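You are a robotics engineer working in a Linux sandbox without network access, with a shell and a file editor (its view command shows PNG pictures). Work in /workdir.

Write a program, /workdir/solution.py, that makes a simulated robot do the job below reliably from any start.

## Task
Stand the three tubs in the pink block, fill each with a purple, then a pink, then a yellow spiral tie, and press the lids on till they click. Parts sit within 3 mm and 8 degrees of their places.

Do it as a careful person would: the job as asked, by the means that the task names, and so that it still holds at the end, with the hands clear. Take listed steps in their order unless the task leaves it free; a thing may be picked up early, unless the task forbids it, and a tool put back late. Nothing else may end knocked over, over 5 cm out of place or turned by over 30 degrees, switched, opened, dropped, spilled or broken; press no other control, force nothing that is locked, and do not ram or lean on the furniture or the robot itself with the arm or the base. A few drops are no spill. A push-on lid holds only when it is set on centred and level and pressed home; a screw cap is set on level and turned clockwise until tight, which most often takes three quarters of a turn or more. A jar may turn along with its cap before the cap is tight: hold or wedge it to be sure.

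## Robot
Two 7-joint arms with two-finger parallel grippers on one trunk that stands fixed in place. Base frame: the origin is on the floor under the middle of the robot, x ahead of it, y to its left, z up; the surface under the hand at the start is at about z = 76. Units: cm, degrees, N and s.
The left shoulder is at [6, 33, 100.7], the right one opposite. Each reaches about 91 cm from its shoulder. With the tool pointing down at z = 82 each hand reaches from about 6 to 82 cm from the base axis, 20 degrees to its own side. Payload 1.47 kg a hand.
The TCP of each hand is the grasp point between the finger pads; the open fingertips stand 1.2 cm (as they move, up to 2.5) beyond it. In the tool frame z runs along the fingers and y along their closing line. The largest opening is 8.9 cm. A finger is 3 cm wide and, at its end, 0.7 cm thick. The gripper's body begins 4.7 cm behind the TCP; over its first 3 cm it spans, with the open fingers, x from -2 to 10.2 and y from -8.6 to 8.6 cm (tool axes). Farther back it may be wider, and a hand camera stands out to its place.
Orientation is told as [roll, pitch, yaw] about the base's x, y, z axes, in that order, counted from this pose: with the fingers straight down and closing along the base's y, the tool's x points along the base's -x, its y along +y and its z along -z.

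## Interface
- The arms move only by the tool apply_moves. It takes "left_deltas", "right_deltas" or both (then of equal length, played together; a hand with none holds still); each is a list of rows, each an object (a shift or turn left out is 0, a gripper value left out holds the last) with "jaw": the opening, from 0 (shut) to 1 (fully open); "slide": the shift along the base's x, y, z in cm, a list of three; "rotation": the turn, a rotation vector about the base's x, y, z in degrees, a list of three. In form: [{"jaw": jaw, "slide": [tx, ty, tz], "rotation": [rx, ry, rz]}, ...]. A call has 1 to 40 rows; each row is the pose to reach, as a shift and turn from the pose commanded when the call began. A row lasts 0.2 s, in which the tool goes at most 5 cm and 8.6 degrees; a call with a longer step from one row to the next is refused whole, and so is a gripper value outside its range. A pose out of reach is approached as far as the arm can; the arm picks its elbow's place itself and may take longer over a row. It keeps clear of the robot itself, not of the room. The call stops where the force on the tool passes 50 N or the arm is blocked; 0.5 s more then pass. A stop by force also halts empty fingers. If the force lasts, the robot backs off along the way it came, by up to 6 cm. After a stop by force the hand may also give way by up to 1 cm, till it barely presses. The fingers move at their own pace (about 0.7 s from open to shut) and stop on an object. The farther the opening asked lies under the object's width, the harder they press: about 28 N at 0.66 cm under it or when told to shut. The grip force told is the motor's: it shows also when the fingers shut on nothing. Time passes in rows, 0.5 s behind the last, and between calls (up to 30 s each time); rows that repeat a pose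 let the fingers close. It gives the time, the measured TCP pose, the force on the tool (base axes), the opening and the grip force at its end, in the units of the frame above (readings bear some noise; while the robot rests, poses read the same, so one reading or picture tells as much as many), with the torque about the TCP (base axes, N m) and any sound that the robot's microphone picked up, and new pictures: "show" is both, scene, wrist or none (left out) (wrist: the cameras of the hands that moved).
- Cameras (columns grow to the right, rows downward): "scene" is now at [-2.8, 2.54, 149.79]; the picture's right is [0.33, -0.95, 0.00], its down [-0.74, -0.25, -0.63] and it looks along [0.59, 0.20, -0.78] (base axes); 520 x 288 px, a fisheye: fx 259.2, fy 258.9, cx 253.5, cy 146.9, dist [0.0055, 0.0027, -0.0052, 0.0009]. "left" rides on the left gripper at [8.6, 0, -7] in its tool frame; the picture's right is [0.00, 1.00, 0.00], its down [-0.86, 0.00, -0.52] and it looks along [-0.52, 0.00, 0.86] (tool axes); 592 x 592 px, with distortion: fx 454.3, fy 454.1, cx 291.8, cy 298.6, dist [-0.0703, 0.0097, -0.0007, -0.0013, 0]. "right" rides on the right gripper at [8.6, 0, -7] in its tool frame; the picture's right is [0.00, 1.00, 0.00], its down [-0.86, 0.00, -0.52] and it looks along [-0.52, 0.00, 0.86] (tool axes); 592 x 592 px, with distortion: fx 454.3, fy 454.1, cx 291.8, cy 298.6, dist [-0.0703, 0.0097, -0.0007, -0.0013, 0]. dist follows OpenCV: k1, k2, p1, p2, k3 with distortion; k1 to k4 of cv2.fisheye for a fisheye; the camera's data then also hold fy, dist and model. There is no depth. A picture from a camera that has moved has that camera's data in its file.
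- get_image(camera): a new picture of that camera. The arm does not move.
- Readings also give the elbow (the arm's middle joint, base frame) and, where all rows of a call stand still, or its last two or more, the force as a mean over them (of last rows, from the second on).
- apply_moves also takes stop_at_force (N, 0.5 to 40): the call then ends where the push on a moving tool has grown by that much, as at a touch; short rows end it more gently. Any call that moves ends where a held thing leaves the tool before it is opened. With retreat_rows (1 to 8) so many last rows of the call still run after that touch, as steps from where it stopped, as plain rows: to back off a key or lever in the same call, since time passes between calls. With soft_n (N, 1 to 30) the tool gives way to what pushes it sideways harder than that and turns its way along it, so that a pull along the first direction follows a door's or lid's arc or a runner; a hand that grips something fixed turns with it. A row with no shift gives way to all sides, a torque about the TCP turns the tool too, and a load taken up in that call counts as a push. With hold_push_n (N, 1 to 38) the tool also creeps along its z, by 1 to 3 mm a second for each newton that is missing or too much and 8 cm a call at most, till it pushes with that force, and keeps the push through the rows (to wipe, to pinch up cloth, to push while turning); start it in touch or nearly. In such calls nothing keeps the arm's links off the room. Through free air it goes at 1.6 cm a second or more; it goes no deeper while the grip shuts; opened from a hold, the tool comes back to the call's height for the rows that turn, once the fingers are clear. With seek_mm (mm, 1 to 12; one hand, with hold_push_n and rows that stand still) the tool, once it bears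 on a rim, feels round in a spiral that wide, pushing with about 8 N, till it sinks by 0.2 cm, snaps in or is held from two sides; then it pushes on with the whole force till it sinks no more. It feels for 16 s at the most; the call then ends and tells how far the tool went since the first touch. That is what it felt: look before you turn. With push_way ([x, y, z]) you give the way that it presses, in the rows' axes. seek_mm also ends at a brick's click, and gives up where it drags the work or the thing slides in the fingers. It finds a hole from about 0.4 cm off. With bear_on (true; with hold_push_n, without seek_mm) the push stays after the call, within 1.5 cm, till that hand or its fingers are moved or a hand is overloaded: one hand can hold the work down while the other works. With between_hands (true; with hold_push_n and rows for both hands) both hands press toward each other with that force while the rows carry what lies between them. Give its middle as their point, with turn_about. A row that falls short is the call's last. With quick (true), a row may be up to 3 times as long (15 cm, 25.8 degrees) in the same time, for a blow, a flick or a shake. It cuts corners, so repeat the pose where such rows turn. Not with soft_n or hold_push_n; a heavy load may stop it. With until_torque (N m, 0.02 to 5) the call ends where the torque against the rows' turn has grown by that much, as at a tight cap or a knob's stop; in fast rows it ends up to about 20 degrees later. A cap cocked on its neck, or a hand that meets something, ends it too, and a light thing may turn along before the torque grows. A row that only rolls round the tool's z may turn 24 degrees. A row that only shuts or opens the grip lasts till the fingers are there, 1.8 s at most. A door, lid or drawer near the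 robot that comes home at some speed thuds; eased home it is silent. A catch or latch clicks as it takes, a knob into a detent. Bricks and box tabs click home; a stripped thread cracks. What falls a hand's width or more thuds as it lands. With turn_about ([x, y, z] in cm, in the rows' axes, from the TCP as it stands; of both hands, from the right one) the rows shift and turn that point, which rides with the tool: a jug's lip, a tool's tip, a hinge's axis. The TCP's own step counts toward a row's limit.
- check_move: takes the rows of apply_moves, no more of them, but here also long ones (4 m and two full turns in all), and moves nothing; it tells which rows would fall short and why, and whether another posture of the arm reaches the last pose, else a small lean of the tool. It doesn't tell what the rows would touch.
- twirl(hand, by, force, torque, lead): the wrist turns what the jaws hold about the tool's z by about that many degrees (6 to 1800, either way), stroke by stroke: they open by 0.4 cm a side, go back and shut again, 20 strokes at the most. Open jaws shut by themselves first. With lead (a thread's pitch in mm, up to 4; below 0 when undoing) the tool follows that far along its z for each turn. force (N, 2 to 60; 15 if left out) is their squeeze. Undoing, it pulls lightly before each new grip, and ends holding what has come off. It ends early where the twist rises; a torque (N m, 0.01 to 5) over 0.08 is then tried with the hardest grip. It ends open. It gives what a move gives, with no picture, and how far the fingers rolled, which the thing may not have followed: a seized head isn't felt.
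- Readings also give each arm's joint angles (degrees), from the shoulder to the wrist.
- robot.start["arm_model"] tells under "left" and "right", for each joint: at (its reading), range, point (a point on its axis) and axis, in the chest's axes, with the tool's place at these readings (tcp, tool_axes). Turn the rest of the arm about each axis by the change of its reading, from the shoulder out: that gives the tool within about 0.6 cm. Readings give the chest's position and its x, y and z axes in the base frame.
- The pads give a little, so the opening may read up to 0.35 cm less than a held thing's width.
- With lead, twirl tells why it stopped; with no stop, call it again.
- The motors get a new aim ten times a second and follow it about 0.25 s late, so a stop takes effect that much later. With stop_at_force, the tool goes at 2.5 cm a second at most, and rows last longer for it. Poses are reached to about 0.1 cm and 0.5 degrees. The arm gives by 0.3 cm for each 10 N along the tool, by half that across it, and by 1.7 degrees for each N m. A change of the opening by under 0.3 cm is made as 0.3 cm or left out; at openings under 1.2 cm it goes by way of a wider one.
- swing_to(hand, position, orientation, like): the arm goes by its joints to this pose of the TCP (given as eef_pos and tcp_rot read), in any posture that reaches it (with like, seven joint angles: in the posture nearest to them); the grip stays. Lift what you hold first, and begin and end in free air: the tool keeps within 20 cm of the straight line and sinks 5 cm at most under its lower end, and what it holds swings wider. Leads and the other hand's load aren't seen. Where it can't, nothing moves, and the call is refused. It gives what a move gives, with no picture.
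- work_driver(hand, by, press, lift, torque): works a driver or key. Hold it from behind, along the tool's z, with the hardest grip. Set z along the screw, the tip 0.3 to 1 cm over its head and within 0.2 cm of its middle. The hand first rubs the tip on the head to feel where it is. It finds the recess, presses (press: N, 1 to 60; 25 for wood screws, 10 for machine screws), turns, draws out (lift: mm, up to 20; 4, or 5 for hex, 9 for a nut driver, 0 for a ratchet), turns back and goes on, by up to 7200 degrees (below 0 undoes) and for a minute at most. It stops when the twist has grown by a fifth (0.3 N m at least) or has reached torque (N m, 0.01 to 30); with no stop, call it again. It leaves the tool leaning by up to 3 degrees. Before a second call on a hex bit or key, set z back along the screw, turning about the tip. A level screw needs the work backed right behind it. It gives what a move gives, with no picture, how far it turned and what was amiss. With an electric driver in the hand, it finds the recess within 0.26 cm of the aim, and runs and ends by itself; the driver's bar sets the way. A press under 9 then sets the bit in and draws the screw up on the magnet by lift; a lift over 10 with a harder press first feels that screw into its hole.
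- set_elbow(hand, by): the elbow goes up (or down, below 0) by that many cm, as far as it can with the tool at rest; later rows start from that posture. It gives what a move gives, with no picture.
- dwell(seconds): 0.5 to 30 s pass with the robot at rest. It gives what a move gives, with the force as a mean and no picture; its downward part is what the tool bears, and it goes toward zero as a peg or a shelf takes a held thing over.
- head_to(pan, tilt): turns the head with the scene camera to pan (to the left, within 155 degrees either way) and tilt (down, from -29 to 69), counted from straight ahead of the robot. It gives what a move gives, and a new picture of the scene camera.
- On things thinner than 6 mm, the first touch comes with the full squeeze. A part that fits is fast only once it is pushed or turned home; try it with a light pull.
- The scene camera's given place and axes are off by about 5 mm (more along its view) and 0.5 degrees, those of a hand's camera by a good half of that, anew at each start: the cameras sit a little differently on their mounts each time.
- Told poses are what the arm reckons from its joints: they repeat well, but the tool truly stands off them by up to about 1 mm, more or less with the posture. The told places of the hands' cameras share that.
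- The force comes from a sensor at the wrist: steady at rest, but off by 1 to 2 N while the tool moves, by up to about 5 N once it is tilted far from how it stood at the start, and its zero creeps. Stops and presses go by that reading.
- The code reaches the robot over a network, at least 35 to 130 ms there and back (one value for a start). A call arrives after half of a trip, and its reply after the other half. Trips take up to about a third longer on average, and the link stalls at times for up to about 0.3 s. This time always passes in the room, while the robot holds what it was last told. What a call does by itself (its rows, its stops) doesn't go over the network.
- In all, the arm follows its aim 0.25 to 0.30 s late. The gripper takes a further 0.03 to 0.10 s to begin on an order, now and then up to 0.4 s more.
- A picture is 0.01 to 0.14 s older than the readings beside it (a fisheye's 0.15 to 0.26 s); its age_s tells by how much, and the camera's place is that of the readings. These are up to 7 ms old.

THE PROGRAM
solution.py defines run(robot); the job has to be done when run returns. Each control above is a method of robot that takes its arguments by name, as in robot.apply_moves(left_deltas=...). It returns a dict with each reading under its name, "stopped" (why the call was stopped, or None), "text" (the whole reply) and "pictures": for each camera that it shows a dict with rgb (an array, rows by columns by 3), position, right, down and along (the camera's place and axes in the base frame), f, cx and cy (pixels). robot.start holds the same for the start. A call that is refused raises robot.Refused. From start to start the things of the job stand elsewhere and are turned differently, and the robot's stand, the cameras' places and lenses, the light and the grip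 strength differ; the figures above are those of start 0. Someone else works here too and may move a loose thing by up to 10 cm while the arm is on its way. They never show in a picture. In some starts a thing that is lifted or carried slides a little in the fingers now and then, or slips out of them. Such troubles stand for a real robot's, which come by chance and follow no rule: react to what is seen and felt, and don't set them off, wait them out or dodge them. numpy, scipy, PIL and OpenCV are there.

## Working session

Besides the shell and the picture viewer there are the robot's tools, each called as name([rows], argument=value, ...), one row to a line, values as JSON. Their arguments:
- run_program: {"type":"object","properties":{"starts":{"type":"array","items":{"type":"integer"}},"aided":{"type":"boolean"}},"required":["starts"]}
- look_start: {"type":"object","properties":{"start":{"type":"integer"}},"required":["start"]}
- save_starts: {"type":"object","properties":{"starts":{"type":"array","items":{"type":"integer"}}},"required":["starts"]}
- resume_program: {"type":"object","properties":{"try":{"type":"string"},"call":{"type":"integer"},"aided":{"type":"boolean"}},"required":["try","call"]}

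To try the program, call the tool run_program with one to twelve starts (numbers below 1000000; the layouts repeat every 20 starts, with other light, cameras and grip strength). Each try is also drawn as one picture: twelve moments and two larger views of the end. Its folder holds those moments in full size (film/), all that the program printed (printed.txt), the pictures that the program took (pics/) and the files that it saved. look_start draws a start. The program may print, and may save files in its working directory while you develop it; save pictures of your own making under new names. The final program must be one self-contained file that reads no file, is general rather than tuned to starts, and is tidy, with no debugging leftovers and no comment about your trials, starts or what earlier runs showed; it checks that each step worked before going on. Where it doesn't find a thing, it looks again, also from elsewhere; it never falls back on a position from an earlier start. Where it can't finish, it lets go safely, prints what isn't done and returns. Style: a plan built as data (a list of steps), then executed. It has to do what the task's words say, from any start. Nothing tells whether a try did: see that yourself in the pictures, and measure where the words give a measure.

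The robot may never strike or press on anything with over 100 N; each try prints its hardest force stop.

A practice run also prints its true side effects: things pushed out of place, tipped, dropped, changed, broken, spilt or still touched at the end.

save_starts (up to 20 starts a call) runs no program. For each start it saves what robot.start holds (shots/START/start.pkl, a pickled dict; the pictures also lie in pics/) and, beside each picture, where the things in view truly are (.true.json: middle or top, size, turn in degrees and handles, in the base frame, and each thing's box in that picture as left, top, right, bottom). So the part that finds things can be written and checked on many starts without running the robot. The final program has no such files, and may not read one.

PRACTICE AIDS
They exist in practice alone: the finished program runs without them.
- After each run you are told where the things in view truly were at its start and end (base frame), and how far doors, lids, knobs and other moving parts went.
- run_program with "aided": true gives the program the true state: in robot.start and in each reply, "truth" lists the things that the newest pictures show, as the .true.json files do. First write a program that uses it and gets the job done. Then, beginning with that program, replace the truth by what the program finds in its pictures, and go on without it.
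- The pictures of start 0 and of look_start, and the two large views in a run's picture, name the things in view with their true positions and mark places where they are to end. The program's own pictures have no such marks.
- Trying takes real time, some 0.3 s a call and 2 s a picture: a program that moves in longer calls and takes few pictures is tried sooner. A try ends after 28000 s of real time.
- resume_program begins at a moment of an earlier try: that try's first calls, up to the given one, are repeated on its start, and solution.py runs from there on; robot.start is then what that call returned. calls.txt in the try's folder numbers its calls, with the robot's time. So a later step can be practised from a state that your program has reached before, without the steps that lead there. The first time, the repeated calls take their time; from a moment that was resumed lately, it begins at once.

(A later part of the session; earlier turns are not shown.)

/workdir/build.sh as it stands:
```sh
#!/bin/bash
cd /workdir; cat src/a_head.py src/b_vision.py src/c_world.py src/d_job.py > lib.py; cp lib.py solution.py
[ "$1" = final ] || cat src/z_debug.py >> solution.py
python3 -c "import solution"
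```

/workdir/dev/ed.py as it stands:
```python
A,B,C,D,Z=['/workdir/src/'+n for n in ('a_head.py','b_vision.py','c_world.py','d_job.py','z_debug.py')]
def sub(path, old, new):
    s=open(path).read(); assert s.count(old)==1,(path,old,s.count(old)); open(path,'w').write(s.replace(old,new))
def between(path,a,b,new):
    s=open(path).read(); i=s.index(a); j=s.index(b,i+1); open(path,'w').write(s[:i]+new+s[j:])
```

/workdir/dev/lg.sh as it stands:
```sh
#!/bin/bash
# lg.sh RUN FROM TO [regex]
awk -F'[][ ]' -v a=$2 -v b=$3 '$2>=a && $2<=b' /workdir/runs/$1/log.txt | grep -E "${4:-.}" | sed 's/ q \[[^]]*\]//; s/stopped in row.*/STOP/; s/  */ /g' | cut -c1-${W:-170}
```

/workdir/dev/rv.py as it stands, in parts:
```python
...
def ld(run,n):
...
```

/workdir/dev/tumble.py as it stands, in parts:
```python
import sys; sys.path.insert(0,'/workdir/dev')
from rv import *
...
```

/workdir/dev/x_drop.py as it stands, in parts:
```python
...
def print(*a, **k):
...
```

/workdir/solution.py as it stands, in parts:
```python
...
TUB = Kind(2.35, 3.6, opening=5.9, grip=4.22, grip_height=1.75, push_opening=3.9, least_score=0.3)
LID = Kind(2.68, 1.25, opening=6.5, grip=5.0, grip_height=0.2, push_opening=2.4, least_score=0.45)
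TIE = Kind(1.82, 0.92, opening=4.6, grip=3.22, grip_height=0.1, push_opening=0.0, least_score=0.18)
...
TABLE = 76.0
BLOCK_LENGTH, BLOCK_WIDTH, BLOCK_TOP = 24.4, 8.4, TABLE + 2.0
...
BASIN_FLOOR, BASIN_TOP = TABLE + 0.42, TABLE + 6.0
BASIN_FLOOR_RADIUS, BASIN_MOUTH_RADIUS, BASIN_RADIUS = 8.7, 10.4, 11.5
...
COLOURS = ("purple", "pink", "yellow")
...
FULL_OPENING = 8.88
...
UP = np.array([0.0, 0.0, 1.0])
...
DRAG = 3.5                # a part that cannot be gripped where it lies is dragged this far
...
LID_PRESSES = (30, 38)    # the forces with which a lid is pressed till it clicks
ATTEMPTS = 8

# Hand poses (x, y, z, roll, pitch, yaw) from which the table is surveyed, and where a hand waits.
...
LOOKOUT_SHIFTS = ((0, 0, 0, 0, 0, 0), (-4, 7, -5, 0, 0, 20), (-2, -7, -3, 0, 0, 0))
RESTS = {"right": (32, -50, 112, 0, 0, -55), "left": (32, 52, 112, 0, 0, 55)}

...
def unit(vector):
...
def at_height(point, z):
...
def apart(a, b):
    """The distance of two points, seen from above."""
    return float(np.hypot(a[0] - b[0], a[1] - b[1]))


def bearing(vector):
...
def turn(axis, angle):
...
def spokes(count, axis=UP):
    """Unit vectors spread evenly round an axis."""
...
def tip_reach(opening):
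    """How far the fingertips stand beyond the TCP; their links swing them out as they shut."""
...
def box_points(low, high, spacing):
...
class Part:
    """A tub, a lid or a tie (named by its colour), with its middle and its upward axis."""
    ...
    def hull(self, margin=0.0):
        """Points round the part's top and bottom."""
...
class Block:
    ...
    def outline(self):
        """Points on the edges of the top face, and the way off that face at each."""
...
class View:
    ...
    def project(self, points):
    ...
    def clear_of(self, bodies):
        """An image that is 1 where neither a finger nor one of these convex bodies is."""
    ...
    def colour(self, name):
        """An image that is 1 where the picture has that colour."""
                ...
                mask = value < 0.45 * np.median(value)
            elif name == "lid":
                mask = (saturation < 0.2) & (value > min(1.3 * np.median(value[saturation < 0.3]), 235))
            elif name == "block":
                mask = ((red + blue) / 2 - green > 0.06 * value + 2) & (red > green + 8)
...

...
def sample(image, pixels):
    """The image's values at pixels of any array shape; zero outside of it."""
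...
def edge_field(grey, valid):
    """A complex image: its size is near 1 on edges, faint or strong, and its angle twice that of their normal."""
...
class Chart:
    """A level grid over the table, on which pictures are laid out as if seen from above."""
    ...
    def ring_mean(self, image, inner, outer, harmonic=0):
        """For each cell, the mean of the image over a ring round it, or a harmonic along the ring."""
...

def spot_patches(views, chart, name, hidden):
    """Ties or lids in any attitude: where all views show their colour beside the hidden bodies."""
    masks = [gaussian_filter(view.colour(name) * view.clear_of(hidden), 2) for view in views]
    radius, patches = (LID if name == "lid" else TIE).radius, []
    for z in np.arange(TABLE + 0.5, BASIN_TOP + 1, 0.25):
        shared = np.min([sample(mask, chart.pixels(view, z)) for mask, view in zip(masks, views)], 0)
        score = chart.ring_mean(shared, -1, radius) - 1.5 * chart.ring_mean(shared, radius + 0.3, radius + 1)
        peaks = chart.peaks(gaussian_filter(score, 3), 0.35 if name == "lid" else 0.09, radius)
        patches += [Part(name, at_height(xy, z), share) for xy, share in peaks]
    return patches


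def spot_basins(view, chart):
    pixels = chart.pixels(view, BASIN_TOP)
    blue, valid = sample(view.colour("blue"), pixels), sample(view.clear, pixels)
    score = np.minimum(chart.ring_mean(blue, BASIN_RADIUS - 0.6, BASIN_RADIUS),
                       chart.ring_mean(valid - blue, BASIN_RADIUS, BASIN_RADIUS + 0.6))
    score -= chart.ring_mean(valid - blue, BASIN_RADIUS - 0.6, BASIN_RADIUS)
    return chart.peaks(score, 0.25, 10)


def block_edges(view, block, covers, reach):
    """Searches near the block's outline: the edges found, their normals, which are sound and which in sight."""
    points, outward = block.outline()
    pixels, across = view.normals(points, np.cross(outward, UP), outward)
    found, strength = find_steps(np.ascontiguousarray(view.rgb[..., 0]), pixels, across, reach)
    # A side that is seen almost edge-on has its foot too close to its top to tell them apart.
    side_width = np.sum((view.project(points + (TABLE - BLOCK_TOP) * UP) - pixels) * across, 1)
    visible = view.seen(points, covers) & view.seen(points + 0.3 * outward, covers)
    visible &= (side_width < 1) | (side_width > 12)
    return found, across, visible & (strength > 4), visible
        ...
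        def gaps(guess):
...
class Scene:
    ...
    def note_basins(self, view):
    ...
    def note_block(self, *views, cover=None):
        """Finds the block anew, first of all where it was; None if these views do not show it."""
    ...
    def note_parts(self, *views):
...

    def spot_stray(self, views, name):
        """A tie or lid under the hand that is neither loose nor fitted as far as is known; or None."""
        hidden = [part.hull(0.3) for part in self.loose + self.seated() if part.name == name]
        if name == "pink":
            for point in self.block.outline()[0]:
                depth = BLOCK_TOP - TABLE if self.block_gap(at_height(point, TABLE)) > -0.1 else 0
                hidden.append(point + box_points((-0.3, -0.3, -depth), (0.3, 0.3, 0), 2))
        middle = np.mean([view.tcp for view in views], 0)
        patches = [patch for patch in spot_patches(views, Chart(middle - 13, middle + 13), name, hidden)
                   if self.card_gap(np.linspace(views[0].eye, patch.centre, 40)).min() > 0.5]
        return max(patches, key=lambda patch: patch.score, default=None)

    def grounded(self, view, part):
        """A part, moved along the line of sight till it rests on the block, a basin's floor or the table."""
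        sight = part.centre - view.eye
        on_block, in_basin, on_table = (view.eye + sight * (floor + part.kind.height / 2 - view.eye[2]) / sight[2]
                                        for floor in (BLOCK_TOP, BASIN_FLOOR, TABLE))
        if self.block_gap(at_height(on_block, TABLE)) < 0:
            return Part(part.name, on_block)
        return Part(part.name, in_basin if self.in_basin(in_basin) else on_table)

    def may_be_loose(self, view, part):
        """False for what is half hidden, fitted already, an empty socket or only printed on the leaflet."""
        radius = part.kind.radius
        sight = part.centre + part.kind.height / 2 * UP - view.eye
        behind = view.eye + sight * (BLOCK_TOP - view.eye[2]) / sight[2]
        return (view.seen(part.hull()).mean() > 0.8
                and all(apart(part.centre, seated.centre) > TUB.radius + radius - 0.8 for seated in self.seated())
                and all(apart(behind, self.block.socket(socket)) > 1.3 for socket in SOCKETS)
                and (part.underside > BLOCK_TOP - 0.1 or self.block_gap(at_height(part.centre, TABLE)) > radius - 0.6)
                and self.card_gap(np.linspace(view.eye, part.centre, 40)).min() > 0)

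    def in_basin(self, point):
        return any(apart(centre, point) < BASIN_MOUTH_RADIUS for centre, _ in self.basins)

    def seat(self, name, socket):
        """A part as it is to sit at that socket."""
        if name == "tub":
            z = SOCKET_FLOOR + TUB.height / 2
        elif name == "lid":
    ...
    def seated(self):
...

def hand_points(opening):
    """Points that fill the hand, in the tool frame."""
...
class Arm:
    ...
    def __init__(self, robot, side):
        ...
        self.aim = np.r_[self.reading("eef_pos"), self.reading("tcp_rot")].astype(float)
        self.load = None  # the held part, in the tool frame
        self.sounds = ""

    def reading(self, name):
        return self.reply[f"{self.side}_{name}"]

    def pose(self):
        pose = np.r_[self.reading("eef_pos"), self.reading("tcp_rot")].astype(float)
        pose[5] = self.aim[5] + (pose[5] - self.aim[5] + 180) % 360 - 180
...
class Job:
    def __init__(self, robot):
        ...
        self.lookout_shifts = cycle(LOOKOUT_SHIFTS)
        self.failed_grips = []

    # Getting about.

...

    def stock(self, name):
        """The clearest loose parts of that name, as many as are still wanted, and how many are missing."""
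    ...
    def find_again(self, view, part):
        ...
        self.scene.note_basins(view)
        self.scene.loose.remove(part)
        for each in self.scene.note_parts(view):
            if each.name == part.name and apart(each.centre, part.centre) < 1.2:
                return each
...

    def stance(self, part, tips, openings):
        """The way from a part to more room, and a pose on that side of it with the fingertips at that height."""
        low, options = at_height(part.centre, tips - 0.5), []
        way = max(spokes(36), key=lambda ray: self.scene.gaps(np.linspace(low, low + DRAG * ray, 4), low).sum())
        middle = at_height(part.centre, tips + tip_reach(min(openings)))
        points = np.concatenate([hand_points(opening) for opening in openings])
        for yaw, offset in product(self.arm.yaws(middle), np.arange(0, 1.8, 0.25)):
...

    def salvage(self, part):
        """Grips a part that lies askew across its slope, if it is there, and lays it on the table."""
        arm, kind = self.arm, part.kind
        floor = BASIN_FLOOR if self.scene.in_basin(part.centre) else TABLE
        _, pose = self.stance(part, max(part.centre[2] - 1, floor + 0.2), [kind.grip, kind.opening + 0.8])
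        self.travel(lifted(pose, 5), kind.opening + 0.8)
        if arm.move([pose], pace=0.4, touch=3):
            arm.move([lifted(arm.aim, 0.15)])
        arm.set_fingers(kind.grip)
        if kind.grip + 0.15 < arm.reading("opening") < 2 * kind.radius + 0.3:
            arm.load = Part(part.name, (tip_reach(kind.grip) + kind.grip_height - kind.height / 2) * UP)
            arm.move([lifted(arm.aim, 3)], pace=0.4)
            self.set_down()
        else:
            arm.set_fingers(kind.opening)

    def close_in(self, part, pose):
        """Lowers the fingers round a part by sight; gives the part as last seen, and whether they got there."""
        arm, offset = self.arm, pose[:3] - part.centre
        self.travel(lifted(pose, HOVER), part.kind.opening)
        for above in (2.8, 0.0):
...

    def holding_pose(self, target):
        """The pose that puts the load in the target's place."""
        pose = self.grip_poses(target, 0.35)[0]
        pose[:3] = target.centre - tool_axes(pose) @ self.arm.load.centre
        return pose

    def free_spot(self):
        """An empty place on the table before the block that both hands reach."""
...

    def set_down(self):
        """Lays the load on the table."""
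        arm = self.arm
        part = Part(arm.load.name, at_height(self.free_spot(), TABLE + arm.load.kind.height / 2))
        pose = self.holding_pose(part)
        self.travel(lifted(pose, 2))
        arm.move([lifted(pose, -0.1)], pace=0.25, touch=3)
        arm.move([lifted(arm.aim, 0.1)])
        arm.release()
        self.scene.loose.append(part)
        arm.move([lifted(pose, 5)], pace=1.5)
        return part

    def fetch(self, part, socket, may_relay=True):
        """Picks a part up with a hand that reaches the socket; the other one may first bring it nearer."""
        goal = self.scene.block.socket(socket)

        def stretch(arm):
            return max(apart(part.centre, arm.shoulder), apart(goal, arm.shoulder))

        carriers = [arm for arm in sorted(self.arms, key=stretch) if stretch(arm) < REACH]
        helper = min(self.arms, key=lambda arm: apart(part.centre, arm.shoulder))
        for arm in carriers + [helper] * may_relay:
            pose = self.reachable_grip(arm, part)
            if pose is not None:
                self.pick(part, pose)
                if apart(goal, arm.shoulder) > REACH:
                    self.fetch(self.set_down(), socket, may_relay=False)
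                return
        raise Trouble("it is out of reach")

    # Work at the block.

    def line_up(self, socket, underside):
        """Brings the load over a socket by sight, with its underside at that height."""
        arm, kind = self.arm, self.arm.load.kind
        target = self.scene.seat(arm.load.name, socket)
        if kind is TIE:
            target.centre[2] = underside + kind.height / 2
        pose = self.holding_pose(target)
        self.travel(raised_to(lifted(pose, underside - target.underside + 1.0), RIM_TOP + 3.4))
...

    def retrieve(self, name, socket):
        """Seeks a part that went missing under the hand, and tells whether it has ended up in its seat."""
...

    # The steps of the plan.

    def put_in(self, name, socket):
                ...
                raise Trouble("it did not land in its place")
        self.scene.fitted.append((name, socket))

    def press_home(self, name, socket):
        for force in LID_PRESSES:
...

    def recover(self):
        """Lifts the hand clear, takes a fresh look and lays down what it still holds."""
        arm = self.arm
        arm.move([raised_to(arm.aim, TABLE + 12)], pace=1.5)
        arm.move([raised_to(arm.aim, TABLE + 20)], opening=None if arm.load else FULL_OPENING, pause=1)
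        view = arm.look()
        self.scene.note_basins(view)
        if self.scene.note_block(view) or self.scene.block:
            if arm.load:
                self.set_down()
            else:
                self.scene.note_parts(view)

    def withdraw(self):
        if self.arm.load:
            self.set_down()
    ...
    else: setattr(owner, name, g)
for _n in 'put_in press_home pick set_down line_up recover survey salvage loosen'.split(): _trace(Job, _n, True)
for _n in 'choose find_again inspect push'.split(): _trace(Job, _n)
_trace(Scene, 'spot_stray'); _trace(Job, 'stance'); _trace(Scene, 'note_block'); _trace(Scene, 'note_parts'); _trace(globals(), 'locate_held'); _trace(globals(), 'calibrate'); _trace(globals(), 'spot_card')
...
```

```bash
cd /workdir && cat > /tmp/e.py <<'E'
import sys; sys.path.insert(0,'/workdir/dev')
from ed import *
# head
sub(A, '''    return float(np.hypot(a[0] - b[0], a[1] - b[1]))''', '''    return np.hypot(a[0] - b[0], a[1] - b[1])''')
sub(A, '''ATTEMPTS = 8
''', '''ROLL_PITCHES = (-30, 60)  # a quarter turn of the hand in which its camera and wrist keep off the table
ATTEMPTS = 8
''')
sub(A, '''RESTS = {''', '''# A part that went missing is sought at these shifts from the hand, along the block's axes.
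SEARCH_SHIFTS = ((0, 0, 0), (-10, 0, 0), (-5, -15, 0), (-5, 15, 0), (-20, 0, 0))
RESTS = {''')
# vision
sub(B, '''            elif name == "lid":
                mask = (saturation < 0.2) & (value > min(1.3 * np.median(value[saturation < 0.3]), 235))
''', '')
between(B, 'def spot_patches(', 'def spot_basins(', '''def spot_patches(views, chart, name, hidden):
    """Ties in any attitude: where all views show their colour beside the hidden bodies."""
    masks, patches = [gaussian_filter(view.colour(name) * view.clear_of(hidden), 2) for view in views], []
    for z in np.arange(TABLE + 0.5, BASIN_TOP + 1, 0.25):
        shared = np.min([sample(mask, chart.pixels(view, z)) for mask, view in zip(masks, views)], 0)
        inside, around = (chart.ring_mean(shared, *(TIE.radius + np.array(band))) for band in ((-3, 0), (0.3, 1)))
        peaks = chart.peaks(gaussian_filter(inside - 1.5 * around, 3), 0.09, TIE.radius)
        patches += [Part(name, at_height(xy, z), share) for xy, share in peaks]
    return patches


def outline_agreement(view, kind, centres, axes, blur):
    """For each pose of a tub or lid, either end up, how evenly the picture shows its whole outline."""
    edges = edge_field(gaussian_filter(view.grey, 0.6), cv2.erode(view.clear, np.ones((9, 9))) > 0)
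    edges = np.float32(gaussian_filter(np.dstack([edges.real, edges.imag]), (blur, blur, 0)))
    sight = view.eye - centres
    axes = np.where(np.sum(axes * sight, 1, keepdims=True) < 0, -axes, axes)
    side, angles = unit(np.cross(axes, sight)), np.radians(np.arange(7.5, 180, 15))[:, None, None]
    arc, end = kind.radius * (np.cos(angles) * side + np.sin(angles) * np.cross(side, axes)), kind.height / 2 * axes
    lines = [arc - end, kind.radius * side + np.linspace(-0.6 * end, 0.6 * end, 4)] + [arc + end] * (kind is TUB)
    votes = []
    for line, way in product(lines, (-1, 1)):
        pixels = view.project(centres + way * line)
        u, v = np.moveaxis(unit(np.gradient(pixels, axis=0)), -1, 0)
        votes.append(np.sum(sample(edges, pixels) * np.stack([u * u - v * v, -2 * u * v], -1), -1))
    stretches = np.concatenate(votes).reshape(-1, 4, len(centres)).mean(1)
    return stretches.mean(0) - stretches.std(0) / 2


''')
# world
between(C, '    def spot_stray(', '    def grounded(', '''    def spot_stray(self, views, name):
        """A part under the hand, in any attitude, that is neither loose nor fitted as far as is known; or None."""
        middle = np.mean([view.tcp for view in views], 0)
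        strays = (self.stray_ties if name in COLOURS else self.tumbled_parts)(views, name, middle)
        strays = [part for part in strays if self.card_gap(np.linspace(views[0].eye, part.centre, 40)).min() > 0.5]
        return max(strays, key=lambda part: part.score, default=None)

    def stray_ties(self, views, name, middle):
        hidden = [part.hull(0.3) for part in self.loose + self.seated() if part.name == name]
        if name == "pink":
            for point in self.block.outline()[0]:
                depth = BLOCK_TOP - TABLE if self.block_gap(at_height(point, TABLE)) > -0.1 else 0
                hidden.append(point + box_points((-0.3, -0.3, -depth), (0.3, 0.3, 0), 2))
        return spot_patches(views, Chart(middle - 13, middle + 13), name, hidden)

    def tumbled_parts(self, views, name, middle):
        """Scatters poses of a tub or lid over the table, and varies the best of them ever more finely."""
        kind, dice = Part(name, middle).kind, np.random.default_rng(0)
        centres = at_height(middle, BLOCK_TOP + 0.5) + dice.uniform(-1, 1, (250000, 3)) * [12, 12, 2.5]
        axes = unit(dice.normal(size=centres.shape))
        for spread, keep in np.geomspace((0.6, 6000), (0.05, 40), 14):
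            centres, axes = self.at_rest(kind, centres, axes)
            score = np.mean([outline_agreement(view, kind, centres, axes, 5 * spread) for view in views], 0)
            best = np.argsort(-score)[:int(keep)].repeat(10)
            steps = dice.normal(size=(2, len(best), 3)) * np.resize(np.linspace(0, spread, 10), (len(best), 1))
            centres, axes = centres[best] + steps[0], unit(axes[best] + steps[1] / 2)
        part = Part(name, centres[0], score.max(), axes[0] * np.copysign(1, axes[0, 2]))
        return [part] * int(part.certainty > 0.8)

    def at_rest(self, kind, centres, axes):
        """Those poses that are inside nothing, as they would rest: out in the open, on an end or on the side."""
        free = (self.gaps(centres * [1, 1, 0] + TABLE * UP) > kind.radius + 0.2) & ~self.in_basin(centres.T)
        axes = np.where(free[:, None], np.where(np.abs(axes[:, 2:]) > 0.8, UP, unit(axes * [1, 1, 0])), axes)
        lowest = TABLE + kind.radius * np.hypot(*axes.T[:2]) + kind.height / 2 * np.abs(axes[:, 2])
        centres = np.c_[centres[:, :2], np.where(free, lowest, np.maximum(lowest, centres[:, 2]))]
        possible = self.gaps(centres) > kind.height / 2 - 0.4
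        return centres[possible], axes[possible]

''')
sub(C, '''        return any(apart(centre, point) < BASIN_MOUTH_RADIUS for centre, _ in self.basins)''',
 '''        return np.any([apart(centre, point) < BASIN_MOUTH_RADIUS for centre, _ in self.basins], 0)''')
sub(C, '''def hand_points(''', '''def carrying(point, pose):
    """The pose, turned like this one, that has a point of the tool frame in this one's place."""
    return shifted(pose, -tool_axes(pose) @ point)


def hand_points(''')
sub(C, '''        self.load = None
        self.set_fingers(opening)
''', '''        self.load = None
        self.set_fingers(opening)

    def lower(self, pose):
        """Goes down to a pose, or till something touches, and eases off."""
        if self.move([pose], pace=0.3, touch=3):
            self.move([lifted(self.aim, 0.12)])
''')
# job
sub(D, '''        self.failed_grips = []
''', '''        self.failed_grips = []
        self.tumbled = False  # whether a tub or lid has been picked up but has not reached its seat
''')
sub(D, '''    def stock(self, name):''', '''    def refresh(self, *views):
        """Notes the loose parts, unless a tumbled one could pass for an upright one."""
        if not self.tumbled:
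            self.scene.note_parts(*views)

    def stock(self, name):''')
between(D, '    def stance(', '        middle = at_height(part.centre, tips', '''    def stance(self, part, tips, openings):
        """The way a part leans or has more room, and a pose on that side with the fingertips at that height."""
        low, options = at_height(part.centre, tips - 0.5), []
        rays = spokes(36) if part.tilt < 25 else np.outer((1, -1), unit(part.axis * [1, 1, 0]))
        way = max(rays, key=lambda ray: self.scene.gaps(np.linspace(low, low + DRAG * ray, 4), low).sum())
''')
between(D, '    def salvage(', '    def close_in(', '''    def salvage(self, part):
        """Grips a part that lies askew across its slope, if it is there, and lays it on the table the right way up."""
        arm, kind = self.arm, part.kind
        floor = BASIN_FLOOR if self.scene.in_basin(part.centre) else TABLE
        _, pose = self.stance(part, max(part.centre[2] - 1, floor + 0.2), [kind.grip, kind.opening + 0.8])
        self.travel(lifted(pose, 5), kind.opening + 0.8)
        arm.lower(pose)
        arm.set_fingers(kind.grip)
        if not kind.grip + 0.15 < arm.reading("opening") < 2 * kind.radius + 0.3:
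            return arm.set_fingers(kind.opening)
        axes = tool_axes(pose)
        arm.load = Part(part.name, (part.centre - pose[:3]) @ axes * [1, 0, 1], axis=part.axis @ axes)
        arm.move([lifted(arm.aim, 3)], pace=0.4)
        if part.tilt > 60:
            self.roll_over(round(part.tilt / 90))
        else:
            self.set_down()
        raise Trouble("it lay askew")

''')
between(D, '    def holding_pose(', '    def free_spot(', '''    def holding_pose(self, target):
        """The pose that puts the load in the target's place."""
        return carrying(self.arm.load.centre, np.r_[target.centre, self.grip_poses(target, 0.35)[0][3:]])

''')
between(D, '    def set_down(', '    def fetch(', '''    def set_down(self):
        """Lays the load on the table."""
        arm = self.arm
        part = Part(arm.load.name, at_height(self.free_spot(), TABLE + arm.load.kind.height / 2))
        pose = self.holding_pose(part)
        self.travel(lifted(pose, 3))
        arm.lower(lifted(pose, -1))
        arm.release()
        arm.move([lifted(pose, 5)], pace=1.5)
        return part

    def rolling_yaw(self, spot):
        """A yaw at which the hand has the room and the reach to turn something over at a spot."""
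        arm = self.arm
        for yaw in sorted(arm.yaws(spot), key=lambda yaw: abs(yaw - bearing(spot - arm.shoulder) - 180 * arm.sign)):
            swing = [carrying(2 * UP, np.r_[spot + 1.5 * UP, 0, pitch, yaw]) for pitch in (0, *ROLL_PITCHES)]
            if self.room(swing, hand_points(LID.opening)) > 0.5 and arm.can_follow([lifted(swing[0], 8), *swing]):
                return yaw
        raise Trouble("there is no room to turn it over")

    def roll_over(self, quarters):
        """Lays the load on the table and turns it about the closing line, with a new grip for each quarter turn."""
        arm, name, kind = self.arm, self.arm.load.name, self.arm.load.kind
        spot = at_height(self.free_spot(), TABLE)
        yaw, heights = self.rolling_yaw(spot), (kind.height / 2, kind.radius, kind.height / 2)[2 - quarters:]
        end = carrying(arm.load.centre, np.r_[spot + heights[0] * UP, 0, 0, yaw])
        self.travel(lifted(end, 3))
        for stroke in zip(heights, heights[1:]):
            arm.lower(lifted(end, -1))
            arm.release()
            # The part's middle lies as far towards the pads' last lowest corner as their first lowest one allows.
            middle = np.array([max(-0.6, 2.45 - 2 * stroke[0]), 0, tip_reach(2 * kind.radius) - 0.4])
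            start, end = (carrying(middle, np.r_[spot + height * UP, 0, pitch, yaw])
                          for height, pitch in zip(stroke, ROLL_PITCHES))
            arm.move([lifted(arm.aim, 0.8), lifted(start, 0.8)], pace=1.0, pause=1)
            arm.lower(start)
            arm.set_fingers(kind.grip)
            arm.load = Part(name, middle)
            arm.move([lifted(start, 2), lifted(end, 2)], pace=1.0, pause=1)
        arm.lower(lifted(end, -1))
        arm.release()
        arm.move([lifted(arm.aim, 6), arm.upright_at(spot + 10 * UP)], pace=1.5)

''')
sub(D, '''                    self.fetch(self.set_down(), socket, may_relay=False)''', '''                    self.scene.loose.append(self.set_down())
                    self.fetch(self.scene.loose[-1], socket, may_relay=False)''')
sub(D, '''        self.scene.loose.remove(part)
        arm.load = Part(part.name, at_height(offset''', '''        self.scene.loose.remove(part)
        self.tumbled = kind is not TIE
        arm.load = Part(part.name, at_height(offset''')
between(D, '    def retrieve(', '    # The steps of the plan.', '''    def upside_down(self, part):
        """Feels with shut fingers whether a tub or lid that stands on an end is hollow on top."""
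        top = self.arm.upright_at(part.centre + (part.kind.height / 2 + tip_reach(0)) * UP)
        self.travel(lifted(top, 2), 0)
        return self.arm.move([lifted(top, -0.5)], pace=0.3, pause=2, touch=3) == (part.kind is TUB)

    def look_down(self, pose):
        """Two views from either side of a pose; none if the arm cannot get there."""
        poses, views = [shifted(pose, tool_axes(pose) @ [2, side, 0]) for side in (-3.5, 3.5)], []
        if self.arm.can_follow(poses):
            for each in poses:
                self.travel(each, FULL_OPENING)
                views.append(self.arm.look())
        return views

    def retrieve(self, name, socket):
        """Seeks a part that went missing near the hand, and tells whether it has ended up in its seat."""
        start, block = raised_to(self.arm.aim, TABLE + 20), self.scene.block
        for shift in SEARCH_SHIFTS:
            views = self.look_down(shifted(start, turn(UP, block.yaw) @ shift))
            self.refresh(*views)
            if not self.stock(name)[1]:
                break
            stray = self.scene.spot_stray(views, name) if views else None
            if stray and apart(stray.centre, block.socket(socket)) > 1.2:
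                if stray.kind is TIE or stray.tilt > 10:
                    self.salvage(stray)
                elif self.upside_down(stray):
                    self.salvage(Part(name, stray.centre, axis=-UP))
                else:
                    self.scene.loose.append(self.scene.grounded(views[0], stray))
                    break
            elif (stray or not any(shift) and apart(start, block.socket(socket)) < 7) and self.settle(name, socket):
                return True
        return False

''')
sub(D, '''part.tilt < 25 else''', '''abs(part.axis[2]) > 0.9 else''')
sub(D, '''        self.scene.fitted.append((name, socket))
''', '''        self.scene.fitted.append((name, socket))
        self.tumbled = False
''')
between(D, '    def recover(', '    def withdraw(', '''    def recover(self):
        """Lifts the hand clear, takes a fresh look and lays down what it still holds."""
        arm = self.arm
        arm.move([raised_to(arm.aim, TABLE + 12)], pace=1.5)
        above = raised_to(arm.upright_at(arm.aim[:3]), TABLE + 20)
        arm.move([above], opening=None if arm.load else FULL_OPENING, pause=1)
        view = arm.look()
        self.scene.note_basins(view)
        if self.scene.note_block(view) or self.scene.block:
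            if arm.load:
                self.set_down()
            else:
                self.refresh(view)

''')
sub(Z, "survey salvage loosen'", "survey salvage loosen roll_over look_down'")
sub(Z, "'choose find_again inspect push'", "'choose find_again inspect push upside_down rolling_yaw'")
E
python3 /tmp/e.py && ./build.sh && cat > dev/x_roll.py <<'E'

# dev only: tumbles a tub and a lid on purpose, then lets the program put them in
def _mess(job, name, quarters):
    part = job.choose(name); job.fetch(part, 'middle'); job.roll_over(quarters); raise Trouble('messed')
def _side(job):
    part = job.choose('tub'); job.fetch(part, 'middle'); arm = job.arm
    spot = at_height(job.free_spot(), TABLE); yaw = job.rolling_yaw(spot)
    job.travel(carrying(arm.load.centre, np.r_[spot + 6 * UP, 0, 0, yaw]))
    p = carrying(arm.load.centre, np.r_[spot + 2 * UP, 0, 66, yaw]); arm.move([lifted(p, 4)], pause=1); arm.lower(p); arm.release(); raise Trouble('messed')
def _run(robot):
    job = Job(robot); M = (Trouble, robot.Refused); job.survey()
    for mess, name, socket in ((lambda: _side(job), 'tub', 'middle'), (lambda: _mess(job, 'lid', 2), 'lid', 'middle'), (lambda: _mess(job, 'tub', 2), 'tub', 'left')):
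        try: mess()
        except M as e: print('mess:', e); job.recover()
        print(name, socket, attempt(job, Step(name, Job.put_in, (name, socket)), M))
    job.withdraw()
ATTEMPTS = 5
E
cat dev/x_roll.py >> solution.py && python3 -c "import solution"
```

```text
(no output)
```

run_program(starts=[221,222,224], aided=true)

```text
start 221: the program ran to its end; ended at 369 s after 210 calls; force stops 0; side effects: none; picture: runs/019_start221/film.png
truly, at the start (base frame, cm): counter display block middle [55.7, 14.2, 77.0], turned -88.0 degrees; tie tub middle [40.5, 28.8, 77.8], turned 19.0 degrees; spiral hair tie middle [48.3, 40.0, 76.9], turned 91.0 degrees; spiral hair tie middle [47.2, -8.3, 76.9], turned 104.0 degrees; tie tub middle [45.1, 15.3, 77.8], turned -45.0 degrees; spiral hair tie middle [37.1, -12.7, 76.9], turned 127.0 degrees; spiral hair tie middle [47.9, -15.1, 76.9], turned 161.0 degrees; tie tub middle [71.8, -12.3, 77.8], turned 10.0 degrees; spiral hair tie middle [41.7, -17.8, 76.9], turned -176.0 degrees; spiral hair tie middle [40.5, -6.8, 76.9], turned -159.0 degrees; tub lid middle [31.0, 27.4, 76.6], turned -69.0 degrees; tub lid middle [30.8, 13.8, 76.6], turned 75.0 degrees; tub lid middle [34.7, 5.7, 76.6], turned -85.0 degrees; second spiral tie basin middle [42.9, -12.2, 79.0], turned -93.0 degrees; leaflet middle [79.8, 14.6, 89.3], turned -83.0 degrees; first spiral tie basin middle [45.9, 45.3, 79.0], turned -89.0 degrees
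truly, at the end (base frame, cm): counter display block middle [55.7, 14.2, 77.0], turned -88.0 degrees; tie tub middle [40.5, 28.8, 77.8], turned 19.0 degrees; spiral hair tie middle [47.2, -8.4, 76.9], turned 104.0 degrees; tie tub middle [55.3, 22.0, 78.4], turned -73.0 degrees; spiral hair tie middle [37.1, -12.9, 76.9], turned 127.0 degrees; spiral hair tie middle [47.9, -15.2, 76.9], turned 161.0 degrees; tie tub middle [55.7, 14.1, 78.4], turned 39.0 degrees; spiral hair tie middle [41.7, -17.9, 76.9], turned -176.0 degrees; spiral hair tie middle [40.5, -7.0, 76.9], turned -159.0 degrees; tub lid middle [31.0, 27.4, 76.6], turned -69.0 degrees; tub lid middle [30.8, 13.8, 76.6], turned 75.0 degrees; tub lid middle [55.7, 14.1, 80.1], turned -55.0 degrees; spiral hair tie middle [40.9, 48.2, 76.9], turned 91.0 degrees; first spiral tie basin middle [45.9, 45.3, 79.0], turned -89.0 degrees
mess: there is no room to turn it over
tub middle True
mess: there is no room to turn it over
lid middle True
mess: messed
tub left True

start 222: the program ran to its end; ended at 224 s after 142 calls; force stops 0; side effects: none; picture: runs/019_start222/film.png
truly, at the start (base frame, cm): counter display block middle [55.1, 15.0, 77.0], turned -98.0 degrees; tie tub middle [41.9, 27.2, 77.8], turned 104.0 degrees; spiral hair tie middle [46.7, 41.3, 76.9], turned 80.0 degrees; spiral hair tie middle [53.3, -8.4, 76.9], turned 113.0 degrees; spiral hair tie middle [47.6, 52.3, 76.9], turned 114.0 degrees; tie tub middle [43.1, 18.9, 77.8], turned -70.0 degrees; spiral hair tie middle [44.1, -14.4, 76.9], turned 136.0 degrees; spiral hair tie middle [40.5, 43.9, 76.9], turned 137.0 degrees; spiral hair tie middle [55.1, -15.0, 76.9], turned 170.0 degrees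; tie tub middle [43.1, 7.0, 77.8], turned 121.0 degrees; spiral hair tie middle [51.2, 46.4, 76.9], turned 160.0 degrees; spiral hair tie middle [49.4, -18.7, 76.9], turned -167.0 degrees; spiral hair tie middle [46.5, -8.1, 76.9], turned -150.0 degrees; tub lid middle [32.5, 24.8, 76.6], turned -134.0 degrees; tub lid middle [32.7, 15.2, 76.6], turned 82.0 degrees; tub lid middle [31.4, 6.2, 76.6], turned -67.0 degrees
truly, at the end (base frame, cm): counter display block middle [55.1, 15.0, 77.0], turned -98.0 degrees; tie tub middle [41.9, 27.2, 77.8], turned 104.0 degrees; spiral hair tie middle [46.7, 41.3, 76.9], turned 80.0 degrees; spiral hair tie middle [53.3, -8.4, 76.9], turned 113.0 degrees; spiral hair tie middle [47.6, 52.3, 76.9], turned 114.0 degrees; tie tub middle [56.2, 22.8, 78.4], turned -60.0 degrees; spiral hair tie middle [44.1, -14.4, 76.9], turned 136.0 degrees; spiral hair tie middle [55.1, -15.0, 76.9], turned 170.0 degrees; tie tub middle [55.2, 15.1, 78.4], turned 123.0 degrees; spiral hair tie middle [49.4, -18.7, 76.9], turned -167.0 degrees; spiral hair tie middle [46.5, -8.1, 76.9], turned -150.0 degrees; tub lid middle [32.5, 24.8, 76.6], turned -134.0 degrees; tub lid middle [32.7, 15.2, 76.6], turned 82.0 degrees; tub lid middle [55.1, 15.0, 80.1], turned -64.0 degrees; first spiral tie basin middle [45.4, 46.9, 79.0], turned -100.0 degrees
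mess: there is no room to turn it over
tub middle True
mess: there is no room to turn it over
lid middle True
mess: there is no room to turn it over
tub left True

start 224: the program ran to its end; ended at 253 s after 151 calls; force stops 0; side effects: none; picture: runs/019_start224/film.png
truly, at the start (base frame, cm): counter display block middle [54.8, 19.6, 77.0], turned -91.0 degrees; tie tub middle [45.1, 25.3, 77.8], turned 125.0 degrees; spiral hair tie middle [48.1, 42.4, 76.9], turned 88.0 degrees; spiral hair tie middle [49.1, -7.2, 76.9], turned 98.0 degrees; spiral hair tie middle [47.5, 53.4, 76.9], turned 122.0 degrees; tie tub middle [34.1, 14.3, 77.8], turned -64.0 degrees; spiral hair tie middle [38.6, -10.6, 76.9], turned 121.0 degrees; spiral hair tie middle [41.5, 44.1, 76.9], turned 145.0 degrees; spiral hair tie middle [49.2, -14.0, 76.9], turned 155.0 degrees; tie tub middle [42.6, 15.8, 77.8], turned 81.0 degrees; spiral hair tie middle [51.8, 48.1, 76.9], turned 168.0 degrees; spiral hair tie middle [42.7, -16.1, 76.9], turned 178.0 degrees; spiral hair tie middle [42.6, -5.1, 76.9], turned -165.0 degrees; tub lid middle [35.8, 25.3, 76.6], turned -54.0 degrees; tub lid middle [26.3, 35.0, 76.6], turned 178.0 degrees; tub lid middle [25.7, 14.7, 76.6], turned 9.0 degrees
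truly, at the end (base frame, cm): counter display block middle [54.8, 19.6, 77.0], turned -91.0 degrees; tie tub middle [45.1, 25.3, 77.8], turned 125.0 degrees; spiral hair tie middle [47.5, 53.4, 76.9], turned 122.0 degrees; tie tub middle [54.8, 19.7, 78.4], turned -49.0 degrees; spiral hair tie middle [38.6, -10.6, 76.9], turned 121.0 degrees; spiral hair tie middle [49.2, -14.0, 76.9], turned 155.0 degrees; tie tub middle [54.9, 27.4, 78.4], turned 100.0 degrees; spiral hair tie middle [42.7, -16.1, 76.9], turned 178.0 degrees; spiral hair tie middle [42.6, -5.1, 76.9], turned -165.0 degrees; tub lid middle [35.8, 25.3, 76.6], turned -54.0 degrees; tub lid middle [26.3, 35.0, 76.6], turned 178.0 degrees; tub lid middle [54.8, 19.7, 80.1], turned 17.0 degrees; spiral hair tie middle [41.2, 51.0, 76.9], turned 88.0 degrees; first spiral tie basin middle [46.0, 47.8, 79.0], turned -92.0 degrees
mess: there is no room to turn it over
tub middle True
mess: there is no room to turn it over
lid middle True
mess: there is no room to turn it over
tub: it is no longer where it was seen
tub left True
```

```bash
cd /workdir; for r in 221 222 224; do echo == $r;  W=170 dev/lg.sh 019_start$r 0 99999 '!! |>> (put_in|salvage|loosen|roll)|stray|upside|rolling|fall short' | head -24; done
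```

```text
== 221
[29 50.6] !! rolling_yaw there is no room to turn it over
[37 66.8] >> put_in ( tub middle)
[42 69.9] spot_stray -> <tub [44.56 6.25 77.8 ] s0.46 t0.0 err[ 0.06 -0.05 0. ] ttilt 0>
[44 80.9] upside_down -> False
[73 127.8] >> roll_over ( 2)
[73 127.8] !! rolling_yaw there is no room to turn it over
[73 127.8] !! roll_over there is no room to turn it over
[81 142.4] >> put_in ( lid middle)
[86 145.6] spot_stray -> <lid [38.8 7.93 76.62] s0.61 t0.0 err[-0.1 0.03 0.03] ttilt 0>
[88 154.9] upside_down -> False
[118 199.9] >> roll_over ( 2)
[119 199.9] rolling_yaw -> 70.53
[143 244.3] >> put_in ( tub left)
[148 247.6] spot_stray -> None
[153 258.4] spot_stray -> None
[158 269.8] spot_stray -> None
[163 280.2] spot_stray -> None
[168 290.7] spot_stray -> None
== 222
[26 39.8] !! rolling_yaw there is no room to turn it over
[34 53.4] >> put_in ( tub middle)
[39 56.2] spot_stray -> <tub [42.84 8.6 77.8 ] s0.48 t0.0 err[0.14 0. 0. ] ttilt 0>
[41 67.2] upside_down -> False
[65 101.3] >> roll_over ( 2)
[65 101.3] !! rolling_yaw there is no room to turn it over
[65 101.3] !! roll_over there is no room to turn it over
[73 115.9] >> put_in ( lid middle)
[78 118.7] spot_stray -> <lid [42.84 8.65 76.62] s0.62 t0.0 err[ 0.14 -0.05 0.03] ttilt 0>
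[80 127.4] upside_down -> False
[110 168.5] >> roll_over ( 2)
[110 168.5] !! rolling_yaw there is no room to turn it over
[110 168.5] !! roll_over there is no room to turn it over
[118 182.2] >> put_in ( tub left)
[123 185.0] spot_stray -> <tub [42.84 14.48 77.8 ] s0.43 t0.0 err[ 0.14 -0.02 0. ] ttilt 0>
[125 196.2] upside_down -> False
== 224
[24 41.0] !! rolling_yaw there is no room to turn it over
[32 55.4] >> put_in ( tub middle)
[37 58.5] spot_stray -> <tub [37.92 7.31 77.8 ] s0.41 t0.0 err[ 0.02 -0.09 0. ] ttilt 0>
[39 69.1] upside_down -> False
[63 105.5] >> roll_over ( 2)
[63 105.5] !! rolling_yaw there is no room to turn it over
[63 105.5] !! roll_over there is no room to turn it over
[71 120.6] >> put_in ( lid middle)
[76 123.7] spot_stray -> <lid [35.07 5.95 76.62] s0.58 t0.0 err[-0.03 -0.15 0.03] ttilt 0>
[78 132.7] upside_down -> False
[106 174.3] >> roll_over ( 2)
[106 174.3] !! rolling_yaw there is no room to turn it over
[106 174.3] !! roll_over there is no room to turn it over
[114 189.2] >> put_in ( tub left)
[119 192.3] spot_stray -> <tub [42.31 16.07 77.8 ] s0.39 t0.0 err[ 0.01 -0.13 0. ] ttilt 0>
[121 204.3] upside_down -> False
[124 205.9] !! find_again it is no longer where it was seen
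[124 205.9] !! pick it is no longer where it was seen
[124 205.9] !! put_in it is no longer where it was seen
[127 208.8] >> put_in ( tub left)
[132 212.4] spot_stray -> <tub [41.89 19.1 77.8 ] s0.40 t0.0 err[-0.01 -0.1 0. ] ttilt 0>
[134 224.5] upside_down -> False
```

```bash
cd /workdir && awk -F'[][ ]' '$2>=118 && $2<=143' runs/019_start221/log.txt | sed 's/stopped in row.*/STOP/; s/  */ /g' | cut -c1-190; python3 - <<'E'
import sys; sys.path.insert(0,'/workdir/dev')
from rv import *
for f in sorted(glob.glob('/workdir/runs/019_start221/v01[45]*.pkl'))[:4]:
    v,d=ld('',f); print(f[-9:],v.tcp,[(t['centre'],t['tilt']) for t in d['truth'] if t['name']=='tie tub'])
E
python3 dev/rv.py 019_start221 143 146 148
```

```text
[118 199.9] mv l 2 [45.08, 15.33, 81.56] [-0.2, -0.3, 1.5] F [-0.3, -0.4, -0.8] o 4.65 13.7 q [ 42 7 -17 137 4 36 -157] 
[118 199.9] >> roll_over ( 2)
[119 199.9] check every row is in reach
[119 199.9] rolling_yaw -> 70.53
[120 204.1] mv l 12 [43.21, 13.58, 83.05] [-0.2, -0.1, 70.2] F [-0.4, -0.3, -0.3] o 4.65 13.1 q [ 45 3 -17 138 1 38 -83] 
[121 207.3] mv l 14 [43.21, 13.61, 80.05] [-0.2, -0.1, 70.2] F [-0.1, 0.0, 0.4] o 4.65 13.4 q [ 49 8 -21 139 5 33 -86] STOP
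[122 208.2] mv l 1 [43.19, 13.62, 80.13] [-0.2, -0.2, 70.1] F [-0.1, -0.3, -0.6] o 4.65 13.5 q [ 49 8 -21 139 5 33 -86] 
[123 209.4] mv l 2 [43.2, 13.62, 80.13] [-0.2, -0.2, 70.1] F [-0.1, -0.2, 0.1] o 5.68 0.1 q [ 49 8 -21 139 5 33 -86] 
[124 211.3] mv l 6 [42.83, 12.19, 79.95] [-0.1, -29.8, 70.8] F [-0.1, -0.2, -0.3] o 5.68 0.1 q [ 63 17 -22 129 -28 50 -47] 
[125 212.5] mv l 3 [42.83, 12.14, 79.9] [-0.1, -29.7, 70.7] F [-0.2, 0.1, 0.3] o 5.68 0.0 q [ 63 17 -22 129 -28 50 -47] STOP
[126 213.3] mv l 1 [42.79, 12.25, 80.0] [-0.1, -29.8, 70.8] F [-0.3, -0.4, -0.5] o 5.68 0.1 q [ 63 17 -22 129 -28 50 -47] 
[127 214.7] mv l 2 [42.8, 12.24, 80.01] [0.0, -29.9, 70.7] F [0.0, -0.3, -0.6] o 4.65 13.8 q [ 63 17 -22 129 -28 51 -47] 
[128 218.4] mv l 15 [43.73, 14.99, 81.86] [-0.1, 59.6, 70.2] F [0.0, -0.1, 0.0] o 4.65 13.5 q [ 19 24 -20 126 63 80 -153] 
[129 220.7] mv l 10 [43.66, 14.94, 79.84] [0.0, 59.5, 70.3] F [-0.2, -0.2, 0.2] o 4.65 13.4 q [ 18 27 -19 126 64 78 -155] STOP
[130 221.6] mv l 1 [43.68, 14.94, 79.96] [0.0, 59.5, 70.3] F [0.0, -0.2, 0.1] o 4.65 13.8 q [ 18 27 -19 126 64 79 -155] 
[131 222.9] mv l 2 [43.68, 14.94, 79.96] [0.0, 59.5, 70.3] F [0.0, -0.5, -0.2] o 5.68 0.1 q [ 18 27 -19 126 64 79 -155] 
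[132 226.4] mv l 14 [42.84, 12.26, 80.56] [-0.4, -29.8, 70.6] F [-0.2, -0.4, -0.6] o 5.68 0.1 q [ 66 16 -25 129 -28 51 -48] 
[133 228.0] mv l 3 [42.83, 12.26, 79.81] [-0.3, -29.7, 70.6] F [-0.3, 0.4, -0.1] o 5.68 0.0 q [ 65 17 -25 129 -27 49 -48] STOP
[134 228.9] mv l 1 [42.86, 12.25, 79.91] [-0.3, -29.7, 70.6] F [0.1, -0.1, -0.5] o 5.68 0.0 q [ 65 17 -25 129 -27 50 -48] 
[135 230.2] mv l 2 [42.86, 12.25, 79.93] [-0.3, -29.8, 70.6] F [0.0, -0.3, -0.7] o 4.69 16.3 q [ 65 17 -25 129 -27 50 -48] 
[136 233.9] mv l 15 [43.72, 14.84, 81.31] [0.3, 60.0, 70.6] F [0.1, 0.0, -0.4] o 4.69 16.5 q [ 21 26 -22 126 64 80 -154] 
[137 236.6] mv l 10 [43.81, 14.87, 78.85] [0.3, 59.9, 70.6] F [0.0, -0.3, 0.4] o 4.69 16.2 q [ 20 30 -21 125 66 80 -157] STOP
[138 237.5] mv l 1 [43.72, 14.86, 78.96] [0.4, 59.9, 70.6] F [0.0, -0.2, 0.3] o 4.69 16.5 q [ 20 30 -21 125 66 79 -157] 
[139 238.8] mv l 2 [43.73, 14.88, 78.95] [0.4, 59.9, 70.6] F [0.1, -0.1, 0.3] o 5.71 0.0 q [ 20 30 -21 125 66 80 -157] 
[140 241.9] mv l 12 [43.23, 13.58, 86.0] [-0.1, 0.0, 70.5] F [0.5, -0.5, -0.7] o 5.71 0.1 q [ 40 0 -13 137 0 44 -82] 
[140 241.9] >> recover ()
[141 243.0] mv l 2 [43.2, 13.6, 87.97] [-0.1, 0.1, 70.5] F [-0.2, -0.1, -0.4] o 5.71 0.1 q [ 40 -3 -13 135 -1 47 -81] 
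[142 244.3] mv l 3 [43.18, 13.63, 96.03] [-0.1, 0.1, 70.5] F [-0.2, -0.4, -0.4] o 8.88 0.1 q [ 40 -9 -12 128 -2 61 -80] 
[143 244.3] pic left
[143 244.3] note_block -> <block [55.65 14.11 77.91] 2.3 s0.35>
[143 244.3] >> put_in ( tub left)
[143 244.3] >> look_down ( [43.28 13.6 96. 0. 0. 70.6 ])
v0143.pkl [43.24 13.56 96.04] [([40.5, 28.8, 77.8], 0), ([43.2, 13.6, 77.8], 180), ([55.7, 14.1, 78.4], 0)]
v0146.pkl [45.86 10.5  95.95] [([40.5, 28.8, 77.8], 0), ([43.2, 13.6, 77.8], 180), ([55.7, 14.1, 78.4], 0)]
v0148.pkl [39.27 12.85 95.96] [([40.5, 28.8, 77.8], 0), ([43.2, 13.6, 77.8], 180), ([55.7, 14.1, 78.4], 0)]
v0151.pkl [35.88 10.12 95.99] [([40.5, 28.8, 77.8], 0), ([43.2, 13.6, 77.8], 180), ([55.7, 14.1, 78.4], 0)]
```

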